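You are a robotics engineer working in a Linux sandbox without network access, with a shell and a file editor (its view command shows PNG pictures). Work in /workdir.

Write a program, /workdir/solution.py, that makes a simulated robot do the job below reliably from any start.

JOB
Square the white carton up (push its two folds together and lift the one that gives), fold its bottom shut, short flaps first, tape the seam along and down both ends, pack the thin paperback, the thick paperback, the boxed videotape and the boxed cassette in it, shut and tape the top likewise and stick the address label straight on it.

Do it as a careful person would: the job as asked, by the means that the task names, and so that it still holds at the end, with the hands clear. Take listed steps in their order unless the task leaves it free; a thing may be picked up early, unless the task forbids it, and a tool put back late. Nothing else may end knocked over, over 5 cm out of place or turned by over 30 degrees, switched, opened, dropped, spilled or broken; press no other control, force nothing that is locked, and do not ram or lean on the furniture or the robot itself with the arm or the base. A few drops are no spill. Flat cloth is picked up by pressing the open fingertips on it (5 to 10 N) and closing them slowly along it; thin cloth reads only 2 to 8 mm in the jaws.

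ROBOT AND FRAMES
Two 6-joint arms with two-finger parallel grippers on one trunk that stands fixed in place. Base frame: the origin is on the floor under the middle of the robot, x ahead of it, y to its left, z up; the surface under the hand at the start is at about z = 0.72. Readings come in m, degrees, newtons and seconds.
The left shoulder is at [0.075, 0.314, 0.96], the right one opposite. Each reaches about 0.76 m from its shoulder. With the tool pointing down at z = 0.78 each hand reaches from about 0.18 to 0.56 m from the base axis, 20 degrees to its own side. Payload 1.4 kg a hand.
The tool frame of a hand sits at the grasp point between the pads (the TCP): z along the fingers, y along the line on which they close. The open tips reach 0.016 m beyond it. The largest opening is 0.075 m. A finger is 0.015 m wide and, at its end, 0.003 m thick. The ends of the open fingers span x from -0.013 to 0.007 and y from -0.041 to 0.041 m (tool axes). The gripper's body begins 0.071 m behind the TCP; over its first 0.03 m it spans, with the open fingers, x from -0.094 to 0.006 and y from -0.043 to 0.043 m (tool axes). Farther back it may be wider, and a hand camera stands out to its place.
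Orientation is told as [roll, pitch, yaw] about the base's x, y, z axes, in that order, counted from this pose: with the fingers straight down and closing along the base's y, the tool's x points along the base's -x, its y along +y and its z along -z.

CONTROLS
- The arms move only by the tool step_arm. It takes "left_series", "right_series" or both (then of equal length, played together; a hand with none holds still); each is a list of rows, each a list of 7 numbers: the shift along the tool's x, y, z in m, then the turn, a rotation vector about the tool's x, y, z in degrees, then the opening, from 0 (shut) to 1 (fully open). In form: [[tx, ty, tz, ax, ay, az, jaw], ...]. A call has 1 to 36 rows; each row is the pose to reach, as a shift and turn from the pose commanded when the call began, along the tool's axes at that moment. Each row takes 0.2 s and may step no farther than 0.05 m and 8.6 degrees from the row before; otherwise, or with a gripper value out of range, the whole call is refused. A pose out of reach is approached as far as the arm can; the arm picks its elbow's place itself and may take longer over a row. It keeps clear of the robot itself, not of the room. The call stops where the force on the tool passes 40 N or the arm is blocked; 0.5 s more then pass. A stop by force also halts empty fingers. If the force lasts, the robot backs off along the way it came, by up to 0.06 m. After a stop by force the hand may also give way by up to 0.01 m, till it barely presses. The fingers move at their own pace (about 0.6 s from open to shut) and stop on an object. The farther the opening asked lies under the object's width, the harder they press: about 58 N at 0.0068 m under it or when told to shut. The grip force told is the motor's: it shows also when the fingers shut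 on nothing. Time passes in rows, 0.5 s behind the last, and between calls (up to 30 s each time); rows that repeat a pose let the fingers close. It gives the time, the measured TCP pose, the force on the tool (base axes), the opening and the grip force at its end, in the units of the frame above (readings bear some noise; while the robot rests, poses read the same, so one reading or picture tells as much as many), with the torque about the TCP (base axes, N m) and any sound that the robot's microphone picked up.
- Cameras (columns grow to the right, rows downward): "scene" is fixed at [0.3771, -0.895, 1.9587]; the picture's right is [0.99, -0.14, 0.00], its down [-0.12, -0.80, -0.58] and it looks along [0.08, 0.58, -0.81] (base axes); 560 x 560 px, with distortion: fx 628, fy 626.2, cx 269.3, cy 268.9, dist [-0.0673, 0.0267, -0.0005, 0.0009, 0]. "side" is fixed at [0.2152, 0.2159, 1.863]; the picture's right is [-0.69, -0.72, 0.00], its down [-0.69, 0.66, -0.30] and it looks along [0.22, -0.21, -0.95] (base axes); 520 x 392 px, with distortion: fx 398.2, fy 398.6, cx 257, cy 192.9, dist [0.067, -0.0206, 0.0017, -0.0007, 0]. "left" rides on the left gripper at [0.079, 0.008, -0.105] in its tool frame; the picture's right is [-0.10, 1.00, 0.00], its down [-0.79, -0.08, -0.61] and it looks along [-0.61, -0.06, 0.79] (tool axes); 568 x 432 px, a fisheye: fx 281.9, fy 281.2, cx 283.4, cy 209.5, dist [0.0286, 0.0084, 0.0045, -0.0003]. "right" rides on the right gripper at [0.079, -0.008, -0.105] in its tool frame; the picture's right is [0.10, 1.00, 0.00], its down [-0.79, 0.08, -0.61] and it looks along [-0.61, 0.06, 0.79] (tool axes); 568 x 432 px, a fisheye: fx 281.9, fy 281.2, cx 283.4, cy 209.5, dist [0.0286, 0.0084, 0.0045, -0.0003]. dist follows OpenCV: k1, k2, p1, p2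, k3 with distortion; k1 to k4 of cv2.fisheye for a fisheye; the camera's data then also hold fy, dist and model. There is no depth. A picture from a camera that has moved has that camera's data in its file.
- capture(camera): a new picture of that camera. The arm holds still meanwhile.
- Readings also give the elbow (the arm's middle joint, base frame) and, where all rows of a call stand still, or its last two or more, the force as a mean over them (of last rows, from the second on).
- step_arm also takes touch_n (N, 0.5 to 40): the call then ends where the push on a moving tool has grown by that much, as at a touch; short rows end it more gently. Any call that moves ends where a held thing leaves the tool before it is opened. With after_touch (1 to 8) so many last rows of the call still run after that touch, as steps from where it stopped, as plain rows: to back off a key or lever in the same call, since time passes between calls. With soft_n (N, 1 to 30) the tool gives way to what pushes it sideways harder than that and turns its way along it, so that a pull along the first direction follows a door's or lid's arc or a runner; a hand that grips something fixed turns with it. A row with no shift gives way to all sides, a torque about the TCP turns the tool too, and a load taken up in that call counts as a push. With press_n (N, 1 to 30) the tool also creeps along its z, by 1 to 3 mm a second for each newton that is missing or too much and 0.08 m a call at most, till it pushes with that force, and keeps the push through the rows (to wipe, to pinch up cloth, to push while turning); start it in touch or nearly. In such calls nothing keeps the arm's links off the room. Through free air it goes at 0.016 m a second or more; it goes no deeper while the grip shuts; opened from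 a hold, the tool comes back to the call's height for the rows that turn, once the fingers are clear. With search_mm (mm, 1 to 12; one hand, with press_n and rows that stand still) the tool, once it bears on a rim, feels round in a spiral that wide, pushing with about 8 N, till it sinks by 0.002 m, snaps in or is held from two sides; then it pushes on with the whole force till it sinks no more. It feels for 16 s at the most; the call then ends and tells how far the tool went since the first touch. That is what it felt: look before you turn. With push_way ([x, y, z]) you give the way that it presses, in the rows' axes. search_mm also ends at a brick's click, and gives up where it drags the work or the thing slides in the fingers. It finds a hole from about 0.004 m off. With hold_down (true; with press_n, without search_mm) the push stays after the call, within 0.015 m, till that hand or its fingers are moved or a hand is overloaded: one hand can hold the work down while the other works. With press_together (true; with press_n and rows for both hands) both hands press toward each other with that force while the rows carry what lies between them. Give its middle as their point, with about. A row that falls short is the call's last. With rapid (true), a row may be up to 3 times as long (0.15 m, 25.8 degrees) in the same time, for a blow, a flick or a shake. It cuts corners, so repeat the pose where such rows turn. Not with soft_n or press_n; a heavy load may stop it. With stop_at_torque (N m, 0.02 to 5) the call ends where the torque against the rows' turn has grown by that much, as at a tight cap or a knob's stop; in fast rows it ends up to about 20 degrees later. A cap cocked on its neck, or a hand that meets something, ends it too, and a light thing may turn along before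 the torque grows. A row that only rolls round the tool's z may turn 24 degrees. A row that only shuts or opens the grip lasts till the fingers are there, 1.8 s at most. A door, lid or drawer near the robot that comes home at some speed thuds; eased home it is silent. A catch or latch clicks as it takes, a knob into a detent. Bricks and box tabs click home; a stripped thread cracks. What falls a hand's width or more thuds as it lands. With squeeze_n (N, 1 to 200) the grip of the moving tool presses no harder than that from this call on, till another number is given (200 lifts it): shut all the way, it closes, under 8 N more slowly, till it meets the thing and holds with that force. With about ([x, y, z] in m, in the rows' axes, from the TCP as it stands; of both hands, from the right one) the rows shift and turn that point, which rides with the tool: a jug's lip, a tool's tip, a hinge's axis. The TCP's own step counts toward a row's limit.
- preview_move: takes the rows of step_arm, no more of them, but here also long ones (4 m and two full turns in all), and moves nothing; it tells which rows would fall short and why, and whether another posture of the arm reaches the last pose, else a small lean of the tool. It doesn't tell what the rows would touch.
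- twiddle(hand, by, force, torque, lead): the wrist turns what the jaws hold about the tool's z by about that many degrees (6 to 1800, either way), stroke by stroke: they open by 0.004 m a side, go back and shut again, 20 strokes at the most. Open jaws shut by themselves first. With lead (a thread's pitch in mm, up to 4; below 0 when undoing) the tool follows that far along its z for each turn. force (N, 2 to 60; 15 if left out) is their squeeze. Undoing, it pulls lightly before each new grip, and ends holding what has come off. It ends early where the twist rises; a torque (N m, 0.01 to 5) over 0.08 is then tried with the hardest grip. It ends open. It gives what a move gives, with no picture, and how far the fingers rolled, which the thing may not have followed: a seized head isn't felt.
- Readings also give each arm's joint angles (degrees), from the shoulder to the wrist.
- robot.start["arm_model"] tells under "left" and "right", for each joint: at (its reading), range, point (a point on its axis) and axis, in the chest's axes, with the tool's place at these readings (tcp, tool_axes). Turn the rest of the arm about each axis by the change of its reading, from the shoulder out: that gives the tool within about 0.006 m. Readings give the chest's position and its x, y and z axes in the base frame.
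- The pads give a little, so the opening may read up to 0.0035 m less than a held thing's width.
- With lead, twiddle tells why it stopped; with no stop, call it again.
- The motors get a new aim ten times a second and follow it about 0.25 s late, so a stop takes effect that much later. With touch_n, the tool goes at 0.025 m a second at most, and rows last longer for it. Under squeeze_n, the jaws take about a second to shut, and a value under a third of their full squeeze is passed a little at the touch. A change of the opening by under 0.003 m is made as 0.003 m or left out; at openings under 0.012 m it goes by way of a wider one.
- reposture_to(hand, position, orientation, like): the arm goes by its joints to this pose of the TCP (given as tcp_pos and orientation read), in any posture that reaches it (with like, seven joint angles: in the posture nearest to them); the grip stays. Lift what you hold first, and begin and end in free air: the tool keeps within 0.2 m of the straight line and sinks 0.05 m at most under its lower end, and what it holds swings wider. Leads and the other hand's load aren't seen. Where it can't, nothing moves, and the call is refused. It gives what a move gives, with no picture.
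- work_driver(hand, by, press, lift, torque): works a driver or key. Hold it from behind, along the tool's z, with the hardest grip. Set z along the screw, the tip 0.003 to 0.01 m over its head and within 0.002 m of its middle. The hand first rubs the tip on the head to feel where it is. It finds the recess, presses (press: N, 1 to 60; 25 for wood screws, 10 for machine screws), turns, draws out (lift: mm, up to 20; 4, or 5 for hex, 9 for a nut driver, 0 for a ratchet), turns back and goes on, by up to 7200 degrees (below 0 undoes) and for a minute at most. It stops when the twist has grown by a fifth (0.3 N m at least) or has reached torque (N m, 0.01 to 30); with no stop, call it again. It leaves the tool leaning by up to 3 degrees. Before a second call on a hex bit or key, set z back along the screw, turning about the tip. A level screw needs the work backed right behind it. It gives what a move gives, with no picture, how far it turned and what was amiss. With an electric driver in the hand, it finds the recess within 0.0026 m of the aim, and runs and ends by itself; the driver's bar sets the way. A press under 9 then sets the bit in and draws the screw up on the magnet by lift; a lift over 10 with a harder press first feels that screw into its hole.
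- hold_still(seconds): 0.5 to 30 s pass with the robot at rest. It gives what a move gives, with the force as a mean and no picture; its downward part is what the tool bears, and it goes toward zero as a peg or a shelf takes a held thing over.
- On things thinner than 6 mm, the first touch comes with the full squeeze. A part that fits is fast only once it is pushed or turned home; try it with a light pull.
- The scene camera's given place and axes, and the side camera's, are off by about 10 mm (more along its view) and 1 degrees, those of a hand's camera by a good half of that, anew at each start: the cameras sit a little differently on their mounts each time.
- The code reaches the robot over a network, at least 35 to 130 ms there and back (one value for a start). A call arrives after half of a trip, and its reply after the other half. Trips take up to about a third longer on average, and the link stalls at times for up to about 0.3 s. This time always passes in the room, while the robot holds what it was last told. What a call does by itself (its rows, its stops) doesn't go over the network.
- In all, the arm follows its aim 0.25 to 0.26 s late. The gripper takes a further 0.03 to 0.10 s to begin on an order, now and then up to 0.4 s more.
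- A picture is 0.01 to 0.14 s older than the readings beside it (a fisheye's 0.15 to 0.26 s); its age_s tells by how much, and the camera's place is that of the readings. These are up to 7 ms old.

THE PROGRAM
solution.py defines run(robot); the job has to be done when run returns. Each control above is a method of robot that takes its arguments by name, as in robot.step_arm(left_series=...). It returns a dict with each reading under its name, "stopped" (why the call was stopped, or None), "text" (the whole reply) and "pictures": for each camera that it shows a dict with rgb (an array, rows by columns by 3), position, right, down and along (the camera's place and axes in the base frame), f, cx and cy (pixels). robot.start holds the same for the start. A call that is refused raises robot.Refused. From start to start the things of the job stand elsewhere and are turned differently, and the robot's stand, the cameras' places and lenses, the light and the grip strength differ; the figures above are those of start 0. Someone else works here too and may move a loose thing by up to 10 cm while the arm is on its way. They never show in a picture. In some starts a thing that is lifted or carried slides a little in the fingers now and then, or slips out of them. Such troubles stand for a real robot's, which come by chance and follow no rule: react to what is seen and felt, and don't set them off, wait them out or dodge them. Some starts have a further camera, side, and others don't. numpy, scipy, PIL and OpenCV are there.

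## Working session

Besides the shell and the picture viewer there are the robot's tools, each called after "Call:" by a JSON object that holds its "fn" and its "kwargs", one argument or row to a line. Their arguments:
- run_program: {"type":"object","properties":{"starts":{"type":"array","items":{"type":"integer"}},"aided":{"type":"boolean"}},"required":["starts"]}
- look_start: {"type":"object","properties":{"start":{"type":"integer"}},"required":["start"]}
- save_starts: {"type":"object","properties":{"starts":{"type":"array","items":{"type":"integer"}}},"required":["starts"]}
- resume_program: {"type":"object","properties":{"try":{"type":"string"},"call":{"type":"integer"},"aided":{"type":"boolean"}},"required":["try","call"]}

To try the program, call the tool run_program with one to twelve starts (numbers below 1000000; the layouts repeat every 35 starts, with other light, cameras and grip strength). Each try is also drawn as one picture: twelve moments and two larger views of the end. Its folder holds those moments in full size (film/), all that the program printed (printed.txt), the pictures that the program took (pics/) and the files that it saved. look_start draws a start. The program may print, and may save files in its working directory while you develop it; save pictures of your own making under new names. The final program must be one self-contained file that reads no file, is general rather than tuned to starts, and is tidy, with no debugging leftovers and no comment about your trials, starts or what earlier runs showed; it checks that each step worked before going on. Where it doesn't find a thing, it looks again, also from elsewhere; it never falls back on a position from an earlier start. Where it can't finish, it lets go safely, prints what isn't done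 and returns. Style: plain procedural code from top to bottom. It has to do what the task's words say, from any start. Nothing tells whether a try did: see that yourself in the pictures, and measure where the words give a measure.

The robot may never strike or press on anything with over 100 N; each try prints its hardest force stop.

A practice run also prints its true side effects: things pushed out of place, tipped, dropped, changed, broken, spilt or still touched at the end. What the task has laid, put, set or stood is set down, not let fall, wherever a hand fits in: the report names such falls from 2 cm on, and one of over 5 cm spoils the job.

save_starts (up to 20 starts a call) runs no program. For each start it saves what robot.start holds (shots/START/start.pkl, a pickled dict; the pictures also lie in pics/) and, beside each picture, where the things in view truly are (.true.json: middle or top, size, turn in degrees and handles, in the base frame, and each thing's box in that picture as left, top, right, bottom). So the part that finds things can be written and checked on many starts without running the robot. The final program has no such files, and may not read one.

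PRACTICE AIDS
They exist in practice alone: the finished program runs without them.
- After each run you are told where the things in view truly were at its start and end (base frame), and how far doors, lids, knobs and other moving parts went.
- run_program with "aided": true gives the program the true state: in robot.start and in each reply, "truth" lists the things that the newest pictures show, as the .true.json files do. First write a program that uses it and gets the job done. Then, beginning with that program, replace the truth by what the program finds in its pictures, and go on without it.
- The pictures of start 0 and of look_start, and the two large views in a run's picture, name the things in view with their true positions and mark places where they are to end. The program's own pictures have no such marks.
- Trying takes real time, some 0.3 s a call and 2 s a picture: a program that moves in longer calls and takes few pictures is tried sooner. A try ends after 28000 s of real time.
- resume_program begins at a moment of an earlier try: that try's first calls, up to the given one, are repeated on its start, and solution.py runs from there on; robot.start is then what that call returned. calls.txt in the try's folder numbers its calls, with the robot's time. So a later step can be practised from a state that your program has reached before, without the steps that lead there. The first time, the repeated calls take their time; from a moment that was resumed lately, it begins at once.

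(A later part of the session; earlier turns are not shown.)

```bash
cd /workdir && cat src/base.py src/move.py
```

```text
import functools
import math
import numpy as np
import cv2
from scipy.spatial.transform import Rotation

HANDS = ("left", "right")
DOWN = np.diag([-1.0, 1.0, -1.0])
EX, EY, EZ = np.eye(3)
TABLE = 0.72
FINGER_END = np.array([0, 0, 0.016])
S = {}


class Trouble(Exception):
    """A step that can't be done."""


def vec(*a):
    return np.array(a, float)


def unit(v):
    v = np.asarray(v, float)
    return v / np.linalg.norm(v)


def sind(a):
    return math.sin(math.radians(a))


def cosd(a):
    return math.cos(math.radians(a))


def heading(v):
    return math.degrees(math.atan2(v[1], v[0]))


def wrapped(angle, period=360):
    return (angle + period / 2) % period - period / 2


def rot(axis, deg):
    return turned(unit(axis) * deg)


def rotvec(R):
    return np.degrees(Rotation.from_matrix(R).as_rotvec())


def turned(degrees):
    """The rotation that a rotation vector stands for."""
    return cv2.Rodrigues(np.radians(degrees))[0]


def square(M):
    """The rotation nearest to M."""
    U, _, V = np.linalg.svd(M)
    return U @ V


def axes(z, x=None, y=None):
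    """Tool axes from the fingers' direction and a wish for the tool's x or y."""
    z = unit(z)
    if x is not None:
        y = unit(np.cross(z, x))
    else:
        y = unit(np.asarray(y, float) - z * np.dot(y, z))
    return np.column_stack([np.cross(y, z), y, z])


# ---------------------------------------------------------------- arm model

JOINTS = [0, 1, 3, 4, 5, 6]
UPRIGHT = vec(0, 0, 90, 0, 90, 0)
SOFT = np.degrees(1 / vec(250, 320, 300, 17, 14, 8))    # degrees by which a motor yields to 1 N m
FLEX = vec(0.07, 0.05, 0.08, 0.28, 0.7, 0.8)            # degrees by which a link then bends, unseen by the motor


def chain(points, dirs, angles, p, R):
    """Turns a tool pose and the joints themselves about the joints, from the shoulder out."""
    T, t, new_points, new_dirs = np.eye(3), np.zeros(3), [], []
    for a, c, d in zip(dirs, points, np.radians(angles)):
        new_points.append(T @ c + t)
        new_dirs.append(T @ a)
        J = cv2.Rodrigues(a * d)[0]
        t = t + T @ (c - J @ c)
        T = T @ J
    return T @ p + t, T @ R, np.array(new_points), np.array(new_dirs)


def load_arms(start):
    chest, A = np.array(start["chest position"]), np.array(start["chest axes"]).T
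    for h in HANDS:
        m = start["arm_model"][h]
        rest = chain(chest + np.array(m["point"])[JOINTS] @ A.T, [unit(A @ m["axis"][j]) for j in JOINTS],
                     UPRIGHT - np.array(m["at"])[JOINTS], chest + A @ m["tcp"], square(A @ np.array(m["tool_axes"]).T))
        S[h] = dict(rest=rest, shoulder=rest[2][0], range=np.array(m["range"])[JOINTS], offset=np.zeros(6),
                    base=(np.zeros(3), np.eye(3)))


def forward(h, q):
    """TCP, tool axes, joint points and joint axes at the joint angles q."""
    p, R, points, dirs = S[h]["rest"]
    p, R, points, dirs = chain(points, dirs, q - UPRIGHT, p, R)
    t, T = S[h]["base"]
    return T @ p + t, T @ R, points @ T.T + t, dirs @ T.T


def solve(h, p, R):
    """Joint angles for poses, and the least room (degrees) left to a joint's limit; below 0 if out of reach."""
    tcp, R0, pts, dirs = S[h]["rest"]
    t, T = S[h]["base"]
    p, R = (p - t) @ T, T.T @ R
    side = dirs[0, 2]
    wrist = vec(pts[4, 0], pts[4, 1], pts[5, 2])
    W = p + R @ (R0.T @ (wrist - tcp)) - pts[0]
    psi = np.arctan2(W[..., 1], W[..., 0])
    M = R @ R0.T
    c, s = np.cos(psi)[..., None], np.sin(psi)[..., None]
    r0, r1, r2 = c * M[..., 0, :] + s * M[..., 1, :], c * M[..., 1, :] - s * M[..., 0, :], M[..., 2, :]
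    pitch, yaw = np.arctan2(-r2[..., 0], r0[..., 0]), np.arcsin(np.clip(r1[..., 0], -1, 1))
    roll = np.arctan2(-r1[..., 2], r1[..., 1])
    link = wrist[0] - pts[3, 0]
    x = np.hypot(W[..., 0], W[..., 1]) - link * np.cos(pitch) - (pts[1, 0] - pts[0, 0])
    z = W[..., 2] + link * np.sin(pitch) - (pts[1, 2] - pts[0, 2])
    upper, fore = pts[2, 2] - pts[1, 2], (pts[3] - pts[2])[[0, 2]]
    lower = np.linalg.norm(fore)
    cos = (x * x + z * z - upper ** 2 - lower ** 2) / (2 * upper * lower)
    bend = np.arccos(np.clip(cos, -1, 1))
    q2 = np.arctan2(x, z) - np.arctan2(lower * np.sin(bend), upper + lower * np.cos(bend))
    q3 = bend + math.atan2(fore[1], fore[0])
    q = np.degrees(np.stack([side * psi, q2, q3, pitch - q2 - q3 + math.pi / 2, math.pi / 2 - side * yaw, side * roll], -1))
    low, high = S[h]["range"].T + S[h]["offset"]
    room = np.minimum(np.minimum(q - low, high - q).min(-1), np.degrees(bend) - 20)
    return q, np.where(cos > 1, -20 - 100 * (cos - 1), room)


def droop(h, q):
    """Degrees by which the links bend under their own weight."""
    p, R, points, dirs = forward(h, q)
    torque = np.zeros(6)
    for k, weight, at in ((2, 10, points[1:3].mean(0)), (3, 9, points[2:4].mean(0)), (4, 4, points[4]), (5, 4, points[5]),
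                          (6, 7, p + R @ vec(-0.03, 0, -0.09))):
        torque[:k] -= weight * (dirs[:k, 0] * (at[1] - points[:k, 1]) - dirs[:k, 1] * (at[0] - points[:k, 0]))
    return FLEX * torque


def give(h, q, force, at):
    """Degrees by which the joints give way while the hand pushes with a force at a point."""
    _, _, points, dirs = forward(h, q)
    return np.cross(dirs, at - points) @ force * (SOFT + FLEX)


# ---------------------------------------------------------------- room for a hand

def line(a, b, n, radius):
    t = np.arange(n)[:, None] / (n - 1)
    return np.append(a, radius) * (1 - t) + np.append(b, radius) * t


@functools.lru_cache(None)
def hand_balls(jaw):
    """Balls (x, y, z, radius) in the tool frame that outline the fingers and the palm."""
    w, parts = jaw * 0.0375, []
    for s in (-1, 1):
        for x0, x1, x2 in ((0.007, 0.007, 0.005), (0.001, -0.013, -0.035), (-0.005, -0.033, -0.075)):
            parts += [line((x0, s * (w + 0.0023), 0.016), (x1, s * (w + 0.009), -0.014), 4, 0),
                      line((x1, s * (w + 0.009), -0.014), (x2, s * (w + 0.028), -0.06), 5, 0),
                      line((x0, s * w, 0.016), (x2, s * w, -0.06), 5, 0)]
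    return np.vstack(parts + [line((-0.088, y, -0.08), (-0.008, y, -0.08), 5, 0.016) for y in (-0.03, 0, 0.03)])


WRIST = np.vstack([line((-0.044, 0, -0.11), (-0.044, 0, -0.19), 4, 0.032), line((0, 0, -0.124), (0.07, 0, -0.122), 6, 0.007),
                   [(0.086, 0, -0.118, 0.022)]])
ARM_BALLS = len(WRIST) + 19


def arm_balls(h, p, R, jaw, q=None):
    """Balls in the base frame that outline the hand, what it holds, and last the wrist and the arm."""
    balls = np.vstack([hand_balls(round(jaw, 1))] + S[h].get("load", []) + [WRIST])
    _, _, points, dirs = forward(h, solve(h, p, R)[0] if q is None else q)
    wrist, up = p + R @ vec(-0.044, 0, -0.166), dirs[4] * S[h]["rest"][3][4, 2]
    return np.vstack([np.c_[p + balls[:, :3] @ R.T, balls[:, 3]], line(wrist + 0.05 * up, wrist + 0.08 * up, 2, 0.045),
                      line(points[3], wrist + 0.06 * up, 3, 0.04), line(points[2], points[3], 7, 0.042),
                      line(points[1], points[2], 7, 0.042)])


def box(centre, size, R=np.eye(3)):
    return np.asarray(centre, float), np.asarray(size, float) / 2, R


def gap(balls, boxes):
    """The least distance from balls to boxes; below 0 where they overlap."""
    if not boxes:
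        return 1.0
    centre, half, R = (np.array(part) for part in zip(*boxes))
    q = np.abs((balls[:, :3] - centre[:, None]) @ R) - half[:, None]
    return (np.sqrt((np.maximum(q, 0) ** 2).sum(2)) + np.minimum(q.max(2), 0) - balls[:, 3]).min()


def between(a, b):
    """The least distance between two sets of balls."""
    return (np.linalg.norm(a[:, None, :3] - b[None, :, :3], axis=2) - a[:, None, 3] - b[None, :, 3]).min()


# ---------------------------------------------------------------- moving

def note(r):
    """Keeps a reply, and where the hands truly are."""
    S["last"] = r
    for h in HANDS:
        m = S[h]
        m["read"] = np.array(r[h + "_joint angles"])[JOINTS]
        m["width"], m["force"] = r[h + "_width"], np.array(r[h + "_wrist_force"])
        m["lag"] = m.get("sent", m["read"]) - m["read"]
        place(h)
    return r


def place(h):
    m = S[h]
    m["q"] = m["read"] + m["offset"] + droop(h, m["read"]) - FLEX / SOFT * m["lag"]
    m["p"], m["R"] = forward(h, m["q"])[:2]


def stay(h):
    """Follows the robot when it makes the pose that it has reached its command."""
    m = S[h]
    m["sent"] = m["read"]
    m["aim"] = forward(h, m["read"] + m["offset"] + droop(h, m["read"]))[:2]


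def begin(robot):
    S["robot"] = robot
    S["room"] = {"table": [box((0.6, 0, TABLE - 0.05), (0.75, 2, 0.1)), box((-0.1, 0, 0.68), (0.4, 0.8, 0.4))]}
    S["fixed"] = [name for name in robot.start["pictures"] if name not in HANDS]
    S.update({name: {} for name in S["fixed"]})
    load_arms(robot.start)
    note(robot.start)
    for h in HANDS:
        stay(h)
        S[h]["jaw"] = min(1.0, S[h]["width"] / 0.075)


def blend(a, b, t):
    return a[0] + t * (b[0] - a[0]), a[1] @ Rotation.from_rotvec(t * Rotation.from_matrix(a[1].T @ b[1]).as_rotvec()).as_matrix()


def within_reach(h, p, R, margin=4.0):
    """The axes R, pitched as little as needed for the arm to reach p."""
    if solve(h, p, R)[1] >= margin:
        return R
    pitches = np.array(sorted(range(-70, 71), key=abs))
    across = unit(np.cross(EZ, p - S[h]["shoulder"]))
    choices = Rotation.from_rotvec(np.radians(pitches)[:, None] * across).as_matrix() @ R
    room = solve(h, p, choices)[1]
    return choices[np.argmax(np.minimum(room, margin))]


def play(tracks, **options):
    """Runs rows of true (position, axes, jaw) for one or both hands."""
    for k in range(0, len(next(iter(tracks.values()))), 36):
        series = {}
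        for h, track in tracks.items():
            m = S[h]
            p0, R0 = forward(h, m["sent"])[:2]
            series[h + "_series"] = []
            for p, R, m["jaw"] in track[k:k + 36]:
                q = solve(h, p, R)[0]
                m["sent"], m["aim"] = q - m["offset"] - droop(h, q), (p, R)
                if m.get("weight"):
                    m["sent"] = m["sent"] + give(h, q, m["weight"][0] * EZ, p + R @ m["weight"][1])
                p, R = forward(h, m["sent"])[:2]
                series[h + "_series"].append(np.r_[R0.T @ (p - p0), rotvec(R0.T @ R), m["jaw"]].tolist())
        r = S["robot"].step_arm(**series, **options)
        if not r["stopped"] and "out of reach" in r["text"]:
            r["stopped"] = "out of reach"
        if r["stopped"]:
            for h in HANDS if "passed its limit" in r["stopped"] else tracks:
                S[h]["read"] = np.array(r[h + "_joint angles"])[JOINTS]
                stay(h)
            return note(r)
        note(r)
    return r


def rows(ways, step, turn):
    """Cuts lists of way points, one list for each hand, into rows that are short enough."""
    now = {h: (*S[h]["aim"], S[h]["jaw"]) for h in ways}
    tracks = {h: [] for h in ways}
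    for k in range(max(len(w) for w in ways.values())):
        to = {}
        for h, w in ways.items():
            given = (tuple(w[k]) + (None, None))[:3] if k < len(w) else (None, None, None)
            to[h] = tuple(old if new is None else new for old, new in zip(now[h], given))
        n = max(max(1, math.ceil(np.linalg.norm(to[h][0] - now[h][0]) / step - 1e-6),
                    math.ceil(np.linalg.norm(rotvec(now[h][1].T @ to[h][1])) / turn - 1e-6)) for h in ways)
        for h in ways:
            tracks[h] += [(*blend(now[h], to[h], (i + 1) / n), to[h][2]) for i in range(n)]
        now = to
    return tracks


def go(left=None, right=None, step=0.03, turn=7.0, rest=0, **options):
    """Moves through lists of way points (position, axes, jaw); None keeps a part as it is."""
    ways = {h: w if isinstance(w, list) else [w] for h, w in (("left", left), ("right", right)) if w is not None}
    tracks = {h: [(p, within_reach(h, p, R), jaw) for p, R, jaw in track] for h, track in rows(ways, step, turn).items()}
    return play({h: track + track[-1:] * rest for h, track in rows(tracks, 0.047, 8.1).items()}, **options)


def other(h):
    return HANDS[1 - HANDS.index(h)]


def obstacles(*without):
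    return [b for name, boxes in S["room"].items() if name not in without for b in boxes]


def route(h, goal, margin=0.025):
    """Way points to a pose along straight lines of the joints, with a detour where something is in the way."""
    jaw, boxes = max(S[h]["jaw"], goal[2]), obstacles()
    fellow = arm_balls(other(h), *S[other(h)]["aim"], S[other(h)]["jaw"])[::2]

    def clearance(q):
        balls = arm_balls(h, *forward(h, q)[:2], jaw, q)
        return min(gap(balls, boxes), between(balls[::2], fellow) - 0.02)

    def joints(p, R, up=0.0, back=0.0):
        p = p + up * EZ + back * unit((S[h]["shoulder"] - p) * vec(1, 1, 0))
        low, high = S[h]["range"].T + S[h]["offset"]
        return np.clip(solve(h, p, within_reach(h, p, R, 8))[0], low + 5, high - 5)

    a, b = S[h]["aim"], (goal[0], within_reach(h, *goal[:2]))
    qa, qb = solve(h, *a)[0], solve(h, *b)[0]
    ca, cb = min(margin, clearance(qa)), min(margin, clearance(qb))
    detours = [[]]
    for up, back in ((0.04, 0), (0.08, 0), (0.08, 0.06), (0.13, 0.03), (0.13, 0.1), (0.2, 0.06), (0.2, 0.14), (0.27, 0.1)):
        ua, ub = joints(*a, up, back * 0.5), joints(*b, up, back * 0.5)
        detours += [[ub], [ua], [ua, ub], [ua, joints(*blend(a, b, 0.5), up * 1.3, back), ub]]
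    best = (-1.0, None)
    for via in detours:
        stops = [qa] + via + [qb]
        path = np.vstack([np.linspace(p, q, 2 + int(np.abs(q - p).max() / 5))[1:] for p, q in zip(stops, stops[1:])])
        worst = 0.0
        for i in np.random.default_rng(0).permutation(len(path)):
            need = min(margin, ca + 0.0006 * np.abs(path[i] - qa).max(), cb + 0.0006 * np.abs(path[i] - qb).max())
            worst = min(worst, clearance(path[i]) - need)
            if worst < best[0]:
                break
        if worst > best[0]:
            best = (worst, path)
        if worst > -0.002:
            break
    return [forward(h, q)[:2] + (goal[2],) for q in best[1][:-1]] + [b + (goal[2],)]


def travel(h, goal, **options):
    return go(**{h: route(h, goal)}, step=0.045, turn=8.0, **options)


def finger(p, R, jaw, side=0):
    """The way point that puts the outer corner of one finger's end (side 1 or -1), or the point between both, at p."""
    return np.asarray(p) - R @ vec(0.001, side * (jaw * 0.0375 + 0.0023), 0.016), R, jaw


def finger_now(h, side=0):
    return S[h]["p"] + S[h]["R"] @ vec(0.001, side * (S[h]["width"] / 2 + 0.0023), 0.016)


def moved(way, shift, jaw=None):
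    return way[0] + shift, way[1], way[2] if jaw is None else jaw


def ease(h, ways, *without):
    """How well a hand can take way points: the least of its room in the joints (3 mm a degree) and its gap to things."""
    least, boxes = 1.0, obstacles(*without)
    for p, R, jaw in ways:
        q, room = solve(h, p, R)
        if room < 0:
            return room / 1000
        least = min(least, room / 300, gap(arm_balls(h, p, R, jaw, q), boxes))
    return least


def leaning(h, way, force, at=None):
    """The way point to command so that the hand stays at `way` while it pushes with `force` at the point `at`."""
    p, R = way[:2]
    q = solve(h, p, within_reach(h, p, R))[0]
    p0, R0 = forward(h, q)[:2]
    p1, R1 = forward(h, q + give(h, q, force, p + R @ FINGER_END if at is None else at))[:2]
    return (p + p1 - p0, R1 @ R0.T @ R) + tuple(way[2:])


def settle(most=0.025, times=2, **ways):
    """Commands beyond way points by what the soft arms lack, till the fingertips are there."""
    for _ in range(times):
        moves = {}
        for h, (p, R, jaw) in ways.items():
            lack = p + R @ FINGER_END - S[h]["p"] - S[h]["R"] @ FINGER_END
            beyond = S[h]["aim"][0] + 0.9 * lack - p
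            if np.linalg.norm(lack) > 0.0025:
                moves[h] = (p + beyond * min(1.0, most / np.linalg.norm(beyond)), S[h]["aim"][1], jaw)
        if not moves:
            return
        go(**moves, step=0.012)


def search(merit, starts, spread, tries=120):
    """The numbers near one of the starts that have the most merit, and that merit."""
    dice = np.random.default_rng(1)
    best = sorted(((merit(vec(*x)), vec(*x)) for x in starts), key=lambda b: -b[0])[:3]
    for k in range(tries):
        i = k % len(best) if k < 0.6 * tries else int(np.argmax([b[0] for b in best]))
        x = best[i][1] + dice.normal(size=len(spread)) * spread * (1.1 - k / tries) * (dice.random(len(spread)) < 0.7)
        best[i] = max(best[i], (merit(x), x), key=lambda b: b[0])
    return max(best, key=lambda b: b[0])[::-1]
```

```bash
cd /workdir && cat src/gun.py src/tape.py src/dbg.py
```

```text
# ---------------------------------------------------------------- handling the tape gun

ROLLER = vec(0.234, -0.033, 0.002)
GUN_BALLS = np.vstack([line((-0.05, 0, 0), (0.05, 0, 0), 6, 0.014), line((0.16, -0.02, 0), (0.228, -0.022, 0), 4, 0.025)]
                      + [[0.129 + 0.025 * cosd(a), 0.027 + 0.025 * sind(a), 0, 0.029] for a in range(0, 360, 45)])


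def gun_grip(x, slope, side):
    """A hand's pose in the gun's frame; side is -1 where the hand's camera is over the tape roll."""
    return vec(x, 0, -0.004), axes((cosd(slope), 0, -sind(slope)), y=side * EY)


PLAIN_GRIP, TAPING_GRIP = gun_grip(0.018, 90, 1), gun_grip(0.04, 88, -1)


def over_gun(spot, grip, lift=0.0, jaw=0.0):
    R = rot(EZ, spot[1])
    return spot[0] + R @ grip[0] + (HANDLE - TABLE + lift) * EZ, R @ grip[1], jaw


def gun_balls(spot, lift=0.0):
    return np.c_[GUN_BALLS[:, :3] @ rot(EZ, spot[1]).T + spot[0] + (HANDLE - TABLE + lift) * EZ, GUN_BALLS[:, 3]]


def parking():
    """A place on the board where the gun lies turned so far that the hand can also take it the other way round."""
    board, things = S["board"], obstacles("table", "gun", "board")

    def spot(x):
        return beside(board, x[0], x[1]), board[1] + x[2]

    def merit(x):
        rests = vec((0.1, 0.02), (0.15, 0.02)) @ rot(EZ, x[2])[:2, :2].T + x[:2]
        ways = [over_gun(spot(x), grip, lift, 0.6) for grip in (PLAIN_GRIP, TAPING_GRIP) for lift in (0, 0.06)]
        return min(gap(gun_balls(spot(x)), things), ease("right", ways, "table", "gun", "board"), (vec(0.165, 0.13) - np.abs(rests)).min(),
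                   0.02 if x[2] > 0 else 0.015)
    starts = [(x, y, yaw) for x, y in ((-0.19, -0.03), (-0.19, 0.0), (-0.17, 0.02)) for yaw in (35, 50, 65, 80)]
    starts += [(x, y, yaw) for x, y in ((0, 0.1), (0.04, 0.1), (-0.04, 0.12)) for yaw in (-50, -65, -80)]
    x, room = search(merit, starts, (0.015, 0.015, 6), 200)
    log("   parking", x, room)
    return spot(x)


def take_gun(grip):
    """Grips the gun's handle, and notes how the gun lies in the hand."""
    for _ in range(4):
        spot = S["gun"]
        travel("right", over_gun(spot, grip, 0.1, 1.0), rest=1)
        put("gun", spot_of("gun", pictures("right"), spot[0], 0.12, spot[1], 40, ["right"]))
        if np.linalg.norm(S["gun"][0] - spot[0]) > 0.02 or abs(wrapped(S["gun"][1] - spot[1])) > 8:
            continue
        spot = S["gun"]
        go(right=[over_gun(spot, grip, 0.05, 0.6), over_gun(spot, grip, 0.002, 0.6)], step=0.02, rest=1)
        settle(right=over_gun(spot, grip, 0, 0.6))
        go(right=(None, None, 0), rest=2, squeeze_n=200)
        hand, R = S["right"], rot(EZ, spot[1])
        if 0.016 < hand["width"] < 0.028:
            x, _, z = (hand["p"] - spot[0] - (HANDLE - TABLE) * EZ) @ R
            S["grip"] = vec(x, 0, z), axes((hand["R"][:, 2] @ R) * vec(1, 0, 1), y=grip[1][:, 1])
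            hand["load"] = [np.c_[(GUN_BALLS[:, :3] - S["grip"][0]) @ S["grip"][1], GUN_BALLS[:, 3]]]
            hand["weight"] = 4.5, (vec(0.11, 0.01, 0) - S["grip"][0]) @ S["grip"][1]
            del S["room"]["gun"]
            tg("taken")
            return
        go(right=[(None, None, 0.6)] * 2 + [over_gun(spot, grip, 0.1, 0.6)])
    raise Trouble("the tape gun is not gripped")


def lay_gun(spot):
    go(right=[over_gun(spot, S["grip"], 0.01), over_gun(spot, S["grip"], -0.002)], step=0.012, rest=1)
    S["right"].update(load=[], weight=None)
    go(right=[over_gun(spot, S["grip"], 0, jaw) for jaw in (0, 0, 0.4, 0.6, 0.6)] + [over_gun(spot, S["grip"], 0.1, 0.6)])
    put("gun", spot)


def shift_gun(to):
    """Carries the gun from where it lies to another place on the board."""
    take_gun(PLAIN_GRIP)
    at, yaw = S["gun"]
    spots = [(at + t * (to[0] - at), yaw + t * wrapped(to[1] - yaw)) for t in np.linspace(0, 1, 7)]
    lift = max((0.025, 0.09), key=lambda z: min(ease("right", [over_gun(spot, S["grip"], z) for spot in spots[1:-1]], "table", "board"), 0.008))
    go(right=[over_gun(spot, S["grip"], lift) for spot in spots], step=0.02)
    snap(); tg("carried %g" % lift)
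    lay_gun(to)
    snap(); tg("laid")


def fetch_gun():
    if "parking" not in S:
        S["parking"] = parking()
        shift_gun(S["parking"])
    take_gun(TAPING_GRIP)
    snap("right")
    go(right=over_gun(S["gun"], S["grip"], 0.1), step=0.02, rest=1)
    snap("right"); snap(); tg("lifted")


# ---------------------------------------------------------------- taping

def gun_way(d, z, slant, m=0.0):
    """The way point that puts the roller's middle at a point by the rim; the handle leans by slant along the seam."""
    seam, _, up = S["carton"]["R"].T
    x, y = -up * cosd(slant) - seam * sind(slant), -seam * cosd(slant) + up * sind(slant)
    R = np.column_stack([x, y, np.cross(x, y)])
    return rim_at(d, m, z) + R @ (S["grip"][0] - ROLLER), R @ S["grip"][1], 0.0


def roller_now():
    hand, c = S["right"], S["carton"]
    return (hand["p"] + hand["R"] @ S["grip"][1].T @ (ROLLER - S["grip"][0]) - rim_at()) @ c["R"]


def side_hold(force, above=0.0):
    """The left hand bearing on the far long flap, clear of the gun's track."""
    R = axes(S["carton"]["R"] @ rot(EZ, 148) @ vec(sind(58), 0, -cosd(58)), x=-EZ) @ rot(EZ, -60)
    return leaning("left", finger(rim_at(0.06, -0.062, CARD + above), R, 0), force)


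def tape_seam():
    """Lays one strip up the far end, along the seam and down the near end."""
    R = S["carton"]["R"]
    seam, wall_d, top_z = R[:, 0], LONG / 2 + CARD + 0.012, CARD + 0.012
    trim = np.zeros(3)

    def rolling(d, z, slant, press=(0, 0)):
        force = R @ vec(press[0], 0, press[1])
        return leaning("right", moved(gun_way(d, z, slant), R @ trim), force, rim_at(d, 0, z))

    def report(tag):
        snap(); g = S["grip"]; a = roller_now()
        if "blue tape gun" in truth():
            S["grip"] = true_grip()
        b = roller_now(); X = (S["right"]["R"] @ S["grip"][1].T)[:, 0]; S["grip"] = g
        log("   R", tag, np.round(1000 * a), np.round(1000 * b), "beta", round(heading((-X[2], -X @ seam))), "F", np.round(S["right"]["force"] @ R), np.round(S["left"]["force"] @ R), "trim", np.round(trim * 1000)); check(tag)
    travel("right", gun_way(-0.175, -0.045, -64))
    go(right=rolling(-0.145, -0.055, -64), step=0.012, rest=2)
    report("free")
    trim += np.clip(vec(-0.145, 0, -0.055) - roller_now(), -0.015, 0.015)
    hold = lambda push: on_both(90, -18 * EZ - push * seam)
    go(right=[rolling(-wall_d, -0.055, -64), rolling(-wall_d, -0.055, -64, (4, 0))], left=[hold(0), hold(3)], step=0.008, rest=2)
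    report("press")
    go(right=rolling(-wall_d, -0.004, -62, (4, 0)), step=0.006)
    report("up")
    corner = [(-0.112 - 0.0135 * cosd(a), 0.002 + 0.0135 * sind(a), slant, (4 * cosd(a), -4 * sind(a))) for a, slant in ((20, -54), (50, -40), (75, -30), (90, -22))]
    go(right=[rolling(*step) for step in corner], left=[hold(step[3][0] * 0.75) for step in corner], step=0.006, turn=4)
    report("corner")
    go(right=[rolling(-0.06, top_z, -10, (0, -4)), rolling(0.0, top_z, 3, (0, -4))], step=0.008)
    report("mid")
    go(left=[on_both(90, 0 * EZ, 0.01, 0.085), on_both(90, 0 * EZ, 0.035, 0.13)])
    travel("left", side_hold(0 * EZ, 0.035))
    go(left=[side_hold(0 * EZ, 0.004), side_hold(-16 * EZ)], step=0.012, rest=1)
    watch(); report("hold"); mark("hold")
    R = S["carton"]["R"]
    go(right=[rolling(0.05, top_z, 15, (0, -4)), rolling(0.1, top_z, 26, (0, -4))], step=0.008)
    report("near")
    corner = [(0.112 + 0.0135 * sind(a), 0.002 + 0.0135 * cosd(a), slant, (-4 * sind(a), -4 * cosd(a))) for a, slant in ((0, 30), (25, 38), (50, 48), (75, 56), (90, 62))]
    go(right=[rolling(*step) for step in corner], left=[side_hold(-16 * EZ - step[3][0] * 0.6 * seam) for step in corner], step=0.006, turn=4)
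    report("round")
    go(right=rolling(wall_d, -0.055, 66, (-4, 0)), step=0.006)
    report("down"); snap("left")
    go(right=[rolling(wall_d, -0.055, 48, (-3, 0)), rolling(wall_d, -0.055, 28, (-3, 0))], step=0.006, turn=5)
    report("cut")
    go(right=[rolling(0.15, -0.05, 30), rolling(0.15, 0.05, 20), rolling(0.0, 0.07, 10)], left=[side_hold(-16 * EZ)] * 3, step=0.02)
    go(left=[side_hold(0 * EZ, 0.01), side_hold(0 * EZ, 0.06)])
    snap(); snap("left"); check("off")


# ---------------------------------------------------------------- debugging
import pickle as _pickle, base64 as _b64, zlib as _zlib
np.set_printoptions(precision=4, suppress=True, linewidth=200)
_shots = [0]
_RESUME = None


def log(*a):
    a = [round(float(x), 4) if isinstance(x, (float, np.floating)) else x for x in a]
    with open("log.txt", "a") as f:
        print(*a, file=f)


def show(tag, hands=HANDS):
    r = S["last"]
    out = f"[{tag}] t={r.get('time')} {(r.get('stopped') or '')[:70]}"
    for h in hands:
        m = S[h]
        out += f"\n   {h[0]} p={m['p']} err={np.round((m['p'] - m['aim'][0]) * 1000)} rerr={np.round(rotvec(m['R'] @ m['aim'][1].T))} F={m['force']} w={m['width']} q={np.round(m['q'])}"
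    log(out)


def snap(*names):
    return [look(n) for n in names or S["fixed"] if n in S]


def truth():
    return S["truth"]


def tt(tag=""):
    out = f"   T {tag} t={S['last'].get('time')}:"
    parts = []
    for n, t in truth().items():
        if not t.get("fresh"):
            continue
        if n == "white carton":
            out += f" C{t['centre']} yaw {t['yaw']} tilt {t['tilt']};"
        elif "now" in t:
            w = n.split()
            parts.append(f"{w[3][0]}{w[2][0]}={t['now']:g}")
    log(out, " ".join(sorted(parts)))


class _Proxy:
    def __init__(self, robot, n):
        self._r, self.n, self.start, self.Refused = robot, n, robot.start, robot.Refused

    def __getattr__(self, name):
        f = getattr(self._r, name)

        def call(**kw):
            _save()
            r = f(**kw)
            self.n += 1
            _seen(r)
            if r.get("stopped") and "as much as was asked" not in r["stopped"]:
                log("   !! call", self.n, name, r["stopped"][:150])
            if "sound" in r.get("text", "") or "heard" in r.get("text", ""):
                log("   ~~ call", self.n, [l for l in r["text"].split("\n") if "sound" in l or "heard" in l])
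            return r
        return call


def _seen(r):
    for t in S.setdefault("truth", {}).values():
        t["fresh"] = False
    for t in r.get("truth") or []:
        S["truth"][t["name"]] = dict(t, fresh=True)


_saved = set()
def _save(force=False):
    if S["robot"].n in _saved and not force:
        return
    _saved.add(S["robot"].n)
    st = {k: v for k, v in S.items() if k not in ("robot", "cams")}
    st["last"] = {k: v for k, v in st["last"].items() if k != "pictures"}
    with open("states.pkl", "ab") as f:
        _pickle.dump((S["robot"].n, st), f)


_play = play
def play(tracks, **options):
    _save()
    return _play(tracks, **options)


def mark(name):
    _save(True)
    log("#### mark", name, "call", S["robot"].n, "t", S["last"].get("time"))


_begin = begin
def begin(robot):
    if _RESUME:
        states = _pickle.loads(_zlib.decompress(_b64.b64decode(_RESUME)))
        key = lambda r: np.r_[r["left_joint angles"], r["right_joint angles"], r["time"]]
        n, st = min(states, key=lambda s: np.abs(key(s[1]["last"]) - key(robot.start)).sum())
        S.update(st)
        S["robot"] = _Proxy(robot, n)
        note(robot.start if "left_joint angles" in robot.start else S["last"])
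    else:
        _begin(_Proxy(robot, 0))
    _seen(robot.start)
    return S["robot"]


_look = look
def look(h):
    cam = _look(h)
    ok, jpg = cv2.imencode(".png", cam["rgb"])
    _pickle.dump(dict(cam=dict(cam, rgb=jpg), truth=S.get("truth"), n=S["robot"].n, state={k: v for k, v in S.items() if k not in ('robot', 'last', 'truth')}), open(f"look_{S['robot'].n:04d}_{h}.pkl", "wb"))
    return cam


def align():
    """the rigid 2-D map from the true frame to mine"""
    T = truth()
    if "address label" not in T:
        return
    a = [T["address label"]["centre"], T["blue tape gun"]["handles"][0], (vec(*T["thin paperback"]["centre"]) + T["boxed cassette"]["centre"]) / 2]
    a, b = np.array(a)[:, :2], np.array([S["label"][0], S["gun"][0], S["rack"][0]])[:, :2]
    R = square((b - b.mean(0)).T @ (a - a.mean(0)))
    S["frame"] = (R, b.mean(0) - R @ a.mean(0))


def mine(p):
    R, t = S.get("frame", (np.eye(2), 0))
    return np.r_[R @ np.array(p[:2]) + t, p[2]]


def check(tag, hands=()):
    """the standing carton's estimate against the truth"""
    c, T = S["carton"], truth()
    out = f"   [{tag}] t={S['last'].get('time')} n={S['robot'].n} at {np.round(c['at'] * 1000)} az {heading(c['R'][:, 0]):.1f} sh {c['shear']:.0f} fl {np.round(c['flaps'][0])} seen {c.get('seen', 0):.2f}"
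    t = T.get("white carton")
    if t and t["fresh"]:
        R, _ = S.get("frame", (np.eye(2), 0))
        w = mine(t["centre"]); k = 1 if (w - c["at"]) @ c["R"][:, 1] > 0 else 3
        mid, _, o = wall(c, k)
        out += f" | err {np.round(1000 * (mid + o * CARD / 2 - w) @ c['R'])} {wrapped(heading(c['R'][:, 0]) - t['yaw'] - heading(R[:, 0]), 180):.1f} tilt {t['tilt']}"
    end = "top" if S.get("packed") else "bottom"
    out += " | " + " ".join(f"{n.split()[2][0]}{t['now']:.0f}" for n, t in sorted(T.items()) if t["fresh"] and (end + " flap" in n or "left wall" in n))
    log(out)
    for h in hands:
        top = c["at"] + HIGH / 2 * c["R"][:, 2]
        log("       ", h[0], "tip", np.round(1000 * (finger_now(h) - top) @ c["R"]), "err", np.round(1000 * (S[h]["p"] - S[h]["aim"][0]) @ c["R"]),
            "rerr", np.round(rotvec(S[h]["R"] @ S[h]["aim"][1].T) @ c["R"]), "F", np.round(S[h]["force"] @ c["R"]), "w", S[h]["width"])


def true_grip():
    """the hand's pose in the gun's frame, from the truth"""
    g, r = truth()["blue tape gun"], S["right"]
    h = mine(g["handles"][0]); u = unit(mine(g["centre"]) - h)
    y = r["R"][:, 1] * np.sign(S["grip"][1][1, 1]); y = unit(y - u * (y @ u))
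    Rg = np.column_stack([u, y, np.cross(u, y)]) @ rot(EZ, -math.degrees(math.atan2(0.018, 0.0925)))
    return Rg.T @ (r["p"] - h), Rg.T @ r["R"]


def tg(tag):
    g = truth().get("blue tape gun")
    if not g or not g["fresh"]:
        return log("   G", tag, "unseen", "w", S["right"]["width"])
    G, mineG = true_grip(), S["grip"]
    log("   G", tag, "n", S["robot"].n, "handle", np.round(1000 * mine(g["handles"][0])), g["yaw"], g["tilt"], "w", S["right"]["width"], "grip", np.round(1000 * mineG[0]), "true", np.round(1000 * G[0]),
        "rot", np.round(rotvec(G[1] @ mineG[1].T), 1), "err", np.round(1000 * (S["right"]["p"] - S["right"]["aim"][0])), "q", np.round(S["right"]["q"]))
```

```bash
cd /workdir && cat src/carton.py src/stand.py src/fold.py
```

```text
# ---------------------------------------------------------------- the carton

LONG, WIDE, HIGH, FLAP, CARD = 0.22, 0.15, 0.126, 0.075, 0.0035


def carton(at, R, shear=90.0, flaps=None):
    """A carton's state. R's columns run along the seam, across it and out of the end that is worked on.
    Walls and flaps 0 and 2 are the short ones; flaps[0] are at that end; a flap is shut at 90 degrees."""
    return dict(at=np.array(at, float), R=R, shear=shear, flaps=np.zeros((2, 4)) if flaps is None else np.array(flaps, float))


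def lying(centre, yaw, shear):
    d = rot(EZ, yaw) @ EX
    return carton(vec(*centre[:2], TABLE + CARD + WIDE / 2 * sind(shear)), np.column_stack([d, EZ, np.cross(d, EZ)]), shear)


def wall(c, k):
    """The middle of a wall's inner face, and the directions along it and out of it."""
    d, m, u = c["R"].T
    slant = cosd(c["shear"]) * d + sind(c["shear"]) * m
    middle, along = ((LONG / 2 * d, slant), (WIDE / 2 * slant, -d), (-LONG / 2 * d, -slant), (-WIDE / 2 * slant, d))[k]
    return c["at"] + middle, along, np.cross(along, u)


def flap(c, k, angle, end=0):
    """The middle of a flap's hinge, and the directions along the hinge, up the flap and out of its outer face."""
    middle, along, out = wall(c, k)
    u = c["R"][:, 2] * (1, -1)[end]
    hinge = middle + u * (HIGH / 2 - (CARD, 0)[k % 2])
    return hinge, along, cosd(angle) * u - sind(angle) * out, cosd(angle) * out + sind(angle) * u


def panels(c):
    """The four walls and the eight flaps as boxes."""
    boxes = []
    for k in range(4):
        middle, along, out = wall(c, k)
        boxes.append(box(middle + out * CARD / 2, ((WIDE, LONG)[k % 2], HIGH, CARD), np.column_stack([along, c["R"][:, 2], out])))
    for end, k in np.ndindex(2, 4):
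        hinge, along, up, out = flap(c, k, c["flaps"][end, k], end)
        boxes.append(box(hinge + up * FLAP / 2 + out * CARD / 2, ((WIDE - 0.006, LONG)[k % 2], FLAP, CARD), np.column_stack([along, up, out])))
    return boxes


def rims(c):
    """Points round both faces of all panels."""
    t = np.linspace(-1, 1, 9)[:-1] + 0.125
    ring = np.r_[np.c_[t, -np.ones(8)], np.c_[np.ones(8), t], np.c_[-t, np.ones(8)], np.c_[-np.ones(8), -t]]
    ring = np.array([np.c_[ring, np.full(32, side)] for side in (-1, 1)])
    return np.concatenate([centre + (ring * half) @ R.T for centre, half, R in panels(c)])


def card_paint(cam):
    """How much the pixels of a picture look like white card, lit or in shade."""
    if "card" not in cam:
        colour = np.log(cam["rgb"].astype(np.float32) + 8) - S[cam["name"]].get("cast", 0)
        r, g, b = np.float32(colour).transpose(2, 0, 1)
        tint = np.maximum(np.maximum(g, b) - r, r - b)
        cam["card"] = np.clip((0.42 - tint) / 0.34, 0, 1) * np.clip((np.minimum(r, b) - 3.9) / 1.2, 0, 1)
    return cam["card"]


def outline(cam, c):
    """Which rim points lie on the carton's outline in a picture, and the outline's outward normals there."""
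    px = project(cam, rims(c)).reshape(-1, 4, 8, 2)
    along = np.gradient(px, axis=2)
    corners = px[:, :, :1] - along[:, :, :1] / 2
    mask = np.zeros(np.array(cam["hidden"].shape) * 2, np.uint8)
    for face in np.concatenate([corners, px], 2).reshape(len(px), -1, 2):
        cv2.fillPoly(mask, [np.int32(face * 32 + 8)], 1, shift=4)
    mask = cv2.morphologyEx(mask, cv2.MORPH_CLOSE, np.ones((9, 9), np.uint8))
    px, along = px.reshape(-1, 2), along.reshape(-1, 2)
    normal = along[:, ::-1] * vec(1, -1) / (np.linalg.norm(along, axis=1, keepdims=True) + 1e-9)
    probes = px[:, None] + normal[:, None] * vec(-5, -0.9, 0.9, 5)[:, None]
    inside = cv2.remap(mask, *np.float32(probes * 2 + 0.5).transpose(2, 0, 1), cv2.INTER_NEAREST) > 0
    side = 1 * (inside[:, 1] & ~inside[:, 2:].any(1)) - 1 * (inside[:, 2] & ~inside[:, :2].any(1))
    which = np.flatnonzero((side != 0) & sample(cam, cam["hidden"], probes)[1].all(1))
    return which, normal[which] * side[which, None]


def varied(c, x):
    return carton(c["at"] + x[:3], turned(x[3:6]) @ c["R"], c["shear"] + x[6], c["flaps"] + x[7:].reshape(2, 4))


def fit_carton(cams, c, shift=0.02, turn=6.0, shear=3.0, flaps=(6.0, 2.0), tilt=0.3, rise=0.001, reaches=(24, 16, 10, 6, 4, 3)):
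    """Moves a guess of the carton till its outline lies on the edges in the pictures; "seen" is the part that does."""
    prior = np.r_[shift, shift, rise, tilt, tilt, turn, shear, (np.zeros((4, 2)) + flaps).T.ravel()]
    x, seen = np.zeros(15), 0.0
    for reach in reaches:
        now, found, offsets = varied(c, x), [], np.arange(-reach - 2, reach + 3)
        points = rims(now).reshape(-1, 3)
        for cam in cams:
            which, normal = outline(cam, now)
            if len(which):
                px = project(cam, points[which])
                values, clear = sample(cam, card_paint(cam), px[:, None] + normal[:, None] * offsets[:, None])
                drop = (values[:, :-2] - values[:, 2:]) * (clear[:, :-2] & clear[:, 2:])
                best = 1 + (drop * np.exp(-0.7 * (offsets[1:-1] / reach) ** 2))[:, 1:-1].argmax(1)
                before, peak, after = (drop[np.arange(len(px)), best + i] for i in (-1, 0, 1))
                offset = offsets[best + 1] + np.clip((after - before) / (4 * peak - 2 * before - 2 * after + 1e-6), -1, 1)
                found.append((cam, which, normal, (px * normal).sum(1) + offset, peak > 0.12))
        if not found:
            break

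        def errors(x):
            points = rims(varied(c, x)).reshape(-1, 3)
            return np.concatenate([np.where(edge, (project(cam, points[which]) * normal).sum(1) - there, 99)
                                   for cam, which, normal, there, edge in found])
        x = robust_step(errors, x, prior, 0.4 * reach)
        seen = float(np.mean(np.abs(errors(x)) < 1.5))
    return dict(varied(c, x), seen=seen)


# ---------------------------------------------------------------- standing the carton up

def facing(c):
    """The same standing carton, with its seam told as running toward the near left."""
    if c["R"][:, 0] @ vec(-1, 1, 0) > 0:
        return c
    return dict(c, R=c["R"] * vec(-1, -1, 1), flaps=np.roll(c["flaps"], 2, 1))


def upright(x, y, azimuth, like):
    """A carton like the given one, standing on the end that is not worked on."""
    below = FLAP if like["flaps"][1].max() < 45 else CARD
    return carton(vec(x, y, TABLE + below + HIGH / 2), rot(EZ, azimuth), like["shear"], like["flaps"])


def carton_balls(c):
    return np.c_[rims(c).reshape(-1, 3)[::3], np.zeros(256)]


def work_spot(c):
    """The carton standing where both hands can work on it."""
    things = obstacles("table", "carton")

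    def merit(x):
        return min(gap(carton_balls(upright(*x, c)), things), 0.025) - np.abs(x - (0.455, -0.025, 132)) @ (0.3, 0.2, 0.002)
    return upright(*search(merit, [(0.455, -0.025, 132)], (0.01, 0.015, 2), 40)[0], c)


def watch(*hands, flaps=None, **freedom):
    """Finds the carton anew near where it was."""
    c = S["carton"]
    if flaps is not None:
        c["flaps"][0] = flaps
    put_carton(fit_carton(pictures(*hands), c, **freedom))
    return S["carton"]


def stand_up():
    """Takes the lying carton by its upper long flap and stands it on its far end."""
    c = S["carton"]
    goal = work_spot(c)
    yaw, reach = heading(c["R"][:, 0]), TABLE - goal["at"][2]
    turn = wrapped(heading(-goal["R"][:, 0]) - yaw)

    def posed(s, lift, bend):
        R = rot(EZ, turn * s * s) @ rot(c["R"][:, 0], -90 * s) @ c["R"]
        at = c["at"] + (goal["at"] - c["at"]) * s * (2 - s)
        at[2] = TABLE + lift - R[2] @ vec(0, -WIDE / 2 - CARD, reach)
        return carton(at, R, c["shear"], c["flaps"] + np.array([[0, -bend * (1 - s), 0, 0], [0] * 4]))

    def grip(x, s, lift=0.004, jaw=0.0):
        now = posed(s, lift, x[2])
        hinge, along, up, out = flap(now, 1, now["flaps"][0, 1])
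        return hinge + 0.045 * up + x[0] * along + out * CARD / 2, axes(-cosd(x[1]) * up - sind(x[1]) * along, y=out), jaw

    def before(x, back):
        p, R, _ = grip(x, 0)
        return p - 0.018 * R[:, 1] - back * R[:, 2], R, 1.0

    def merit(x):
        ways = [before(x, 0.07)] + [grip(x, s) for s in (0, 0.3, 0.6, 1)]
        return min(ease("left", ways, "carton"), 0.025) - np.abs(x - (0.03, 40, 28)) @ (0.1, 2e-4, 4e-4)
    x, room = search(merit, [(0.03, 40, 28)], (0.015, 8, 4), 40)
    log("   stand", x, room, goal["at"], heading(goal["R"][:, 0]), min(gap(carton_balls(posed(s, 0.004, 0)), obstacles("table", "carton")) for s in np.linspace(0, 1, 9)))
    travel("left", before(x, 0.08))
    go(left=before(x, 0), step=0.015, rest=1)
    p, R, _ = grip(x, 0)
    go(left=[(p - share * 0.018 * R[:, 1], R, jaw) for share, jaw in ((0.6, 0.6), (0.3, 0.3), (0, 0.1), (0, 0))], rest=2, squeeze_n=200)
    log("   width", S["left"]["width"])
    go(left=[grip(x, s) for s in np.linspace(0, 1, 9)[1:]] + [grip(x, 1, 0)], step=0.02, rest=2)
    p, R, _ = grip(x, 1, 0)
    go(left=[(p, R, 0.2), (p, R, 0.4), (p, R, 0.4), (p - 0.08 * R[:, 2],)], step=0.02)
    put_carton(goal)
    aside("left")
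    watch(*HANDS, shear=6)
    check("stood")


# ---------------------------------------------------------------- folding an end shut

def rim_at(d=0.0, m=0.0, z=0.0):
    """A point told from the middle of the carton's upper rim, along and across the seam."""
    c = S["carton"]
    return c["at"] + c["R"] @ vec(d, m, HIGH / 2 + z)


def on_flap(k, angle, up_by, off=0.0, clear=0.0):
    hinge, along, up, out = flap(S["carton"], k, angle)
    return hinge + up_by * up + (off if k in (0, 3) else -off) * along + (CARD + clear) * out


def pinch(k, angle, lean, off, up_by, jaw):
    """The way point at which the fingers straddle a flap, leaning in its plane toward the robot."""
    _, along, up, out = flap(S["carton"], k, angle)
    along = along if k in (0, 3) else -along
    return on_flap(k, angle, up_by, off, -CARD / 2), axes(-cosd(lean) * up - sind(lean) * along, x=cosd(lean) * along - sind(lean) * up), jaw


def tilted(yaw, along, across):
    """Tool axes that lean along and across the seam."""
    R = S["carton"]["R"]
    return axes(-R @ vec(math.tan(math.radians(along)), math.tan(math.radians(across)), 1), x=R @ rot(EZ, yaw) @ EX)


def short_pinch(k, angle, up_by=0.068, jaw=0.0):
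    return pinch(k, angle, 32, -0.002, up_by, jaw)


def long_pinch(k, angle, jaw=0.0, off=0.096):
    return pinch(k, angle, 69 if k == 3 else 62, off, 0.06, jaw)


def crease_short(k):
    """The right hand bends a short flap in till it stays aslant, and keeps hold of it."""
    angle = S["carton"]["flaps"][0, k]
    travel("right", short_pinch(k, angle, 0.125, 0.6))
    go(right=short_pinch(k, angle, jaw=0.6), step=0.02, rest=1)
    go(right=short_pinch(k, angle), rest=2, squeeze_n=40)
    go(right=[short_pinch(k, a) for a in (10, 20, 30, 40, 50) if a > angle], rest=10)
    go(right=[short_pinch(k, a) for a in (37, 24)], rest=1)
    S["carton"]["flaps"][0, k] = 24


def fold_short_flaps(depth):
    """Ends with the right hand's open fingertips holding both short flaps down by this depth."""
    crease_short(0)
    go(right=[short_pinch(0, 24, jaw=0.3), short_pinch(0, 24, jaw=0.6), short_pinch(0, 24, 0.125, 0.6)])
    watch("left"); check("creased 0")
    crease_short(2)
    watch("left"); check("creased 2")

    def push(angle, force, clear=0.0):
        way = finger(on_flap(0, angle, np.interp(angle, (30, 60, 100), (0.06, 0.056, 0.048)), 0, clear),
                     tilted(0, np.interp(angle, (30, 95), (42, 55)), 0), 0)
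        return leaning("left", way, -force * flap(S["carton"], 0, angle)[3])

    def bear(force):
        return leaning("left", finger(on_flap(0, 106, 0.044), tilted(0, 74, 0), 0), -force * EZ, rim_at(0.105))
    travel("left", push(20, 0, 0.025))
    go(left=[push(*step) for step in ((25, 0), (40, 2), (55, 3.5), (70, 4.5), (85, 5.5), (100, 6))] + [bear(6), moved(bear(13), -0.004 * EZ)], step=0.012)
    watch(flaps=(100, 0, 24, 0)); check("bear", ["left"])

    def press(angle, lean, force, off=0.0, jaw=0.6):
        R, out = short_pinch(2, lean)[1], flap(S["carton"], 2, angle)[3]
        return leaning("right", finger(on_flap(2, angle, 0.056, off, 0.0023), R, jaw, np.sign(R[:, 1] @ flap(S["carton"], 2, lean)[3])), -force * out)
    go(right=[press(26, 24, 0, 0, jaw) for jaw in (0.2, 0.4, 0.6)] + [press(*step) for step in (
        (40, 24, 2), (55, 20, 3.5), (70, 14, 5, 0.005), (85, 7, 5, 0.01), (100, 0, 5, 0.012), (120, 0, 5, 0.012))], step=0.012, rest=15)
    watch(flaps=(100, 0, 110, 0)); check("pressed", ["right"])
    go(right=[plug(-0.006, 0.6, -0.035), plug(-0.006, 0.8, -0.018), plug(-0.006, 1, -0.003)], step=0.008)
    watch(); check("slid", ["right"])
    settle(right=plug(-0.006))
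    go(right=moved(S["right"]["aim"] + (1,), (0.006 - depth) * EZ))
    go(left=[moved(bear(0), 0.02 * EZ), finger(rim_at(0.1, 0, 0.04), tilted(0, 55, 0), 0), finger(rim_at(0.16, 0, 0.05), tilted(0, 55, 0), 0)])
    watch(); check("plugged", ["right"])


def plug(z, jaw=1.0, d=0.0, m=0.018):
    return finger(rim_at(d, m, z), tilted(90, 0, 22), jaw)


def drag_to(goal, grip):
    """Moves the standing carton by a flap that the left hand holds."""
    c, ways = S["carton"], []
    for t in np.linspace(0, 1, 4)[1:]:
        S["carton"] = dict(c, **dict(zip(("at", "R"), blend((c["at"], c["R"]), (goal["at"], goal["R"]), t))))
        ways.append(grip())
    go(left=ways, step=0.015, turn=4)
    put_carton(S["carton"])


def fold_long_flaps():
    """Creases both long flaps over the short ones, and ends with the left hand holding them shut."""
    for k in (3, 1):
        angle = S["carton"]["flaps"][0, k]
        go(left=[long_pinch(k, angle, 0.5, 0.165), long_pinch(k, angle, 0.5)], rest=1)
        go(left=long_pinch(k, angle), rest=2, squeeze_n=200)
        go(left=[long_pinch(k, a) for a in (10, 20, 30, 40, 54) if a > angle])
        if k == 3:
            go(right=[plug(0), plug(0.03, 0.5, 0, 0.024), plug(0.1, 0, 0, 0.048)])
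            aside("right")
        go(left=[long_pinch(k, a) for a in (62, 70, 76)])
        if k == 1:
            watch("right", flaps=(88, 74, 88, 40))
            drag_to(work_spot(S["carton"]), lambda: long_pinch(1, 76))
        note(S["robot"].hold_still(seconds=15))
        snap(); check("76")
        go(left=[long_pinch(k, a) for a in (66, 55, 44)] + [long_pinch(k, 44, 0.4)] * 2 + [long_pinch(k, 44, 0.4, 0.17)])
        watch("right", flaps=(88, 43 * (k == 1), 88, 43)); check("creased")
    mark("creased")

    go(left=[on_both(44, 0 * EZ, 0.035, 0.145), on_both(44, 0 * EZ, 0.03)])
    go(left=[on_both(angle, -force * EZ) for angle, force in ((44, 0), (55, 4), (66, 9), (78, 14), (90, 18))], step=0.012)
    watch("right", flaps=(90, 88, 90, 88)); check("held", ["left"])


def on_both(angle, force, above=0.0, d=0.075):
    """The left hand with a fingertip on each long flap."""
    jaw = min(1.0, (0.0768 - 0.053 * sind(angle)) / 0.04)
    return leaning("left", finger(rim_at(d, 0, 0.053 * cosd(angle) + 0.003 + above), tilted(0, 60, 0), jaw), force)
```

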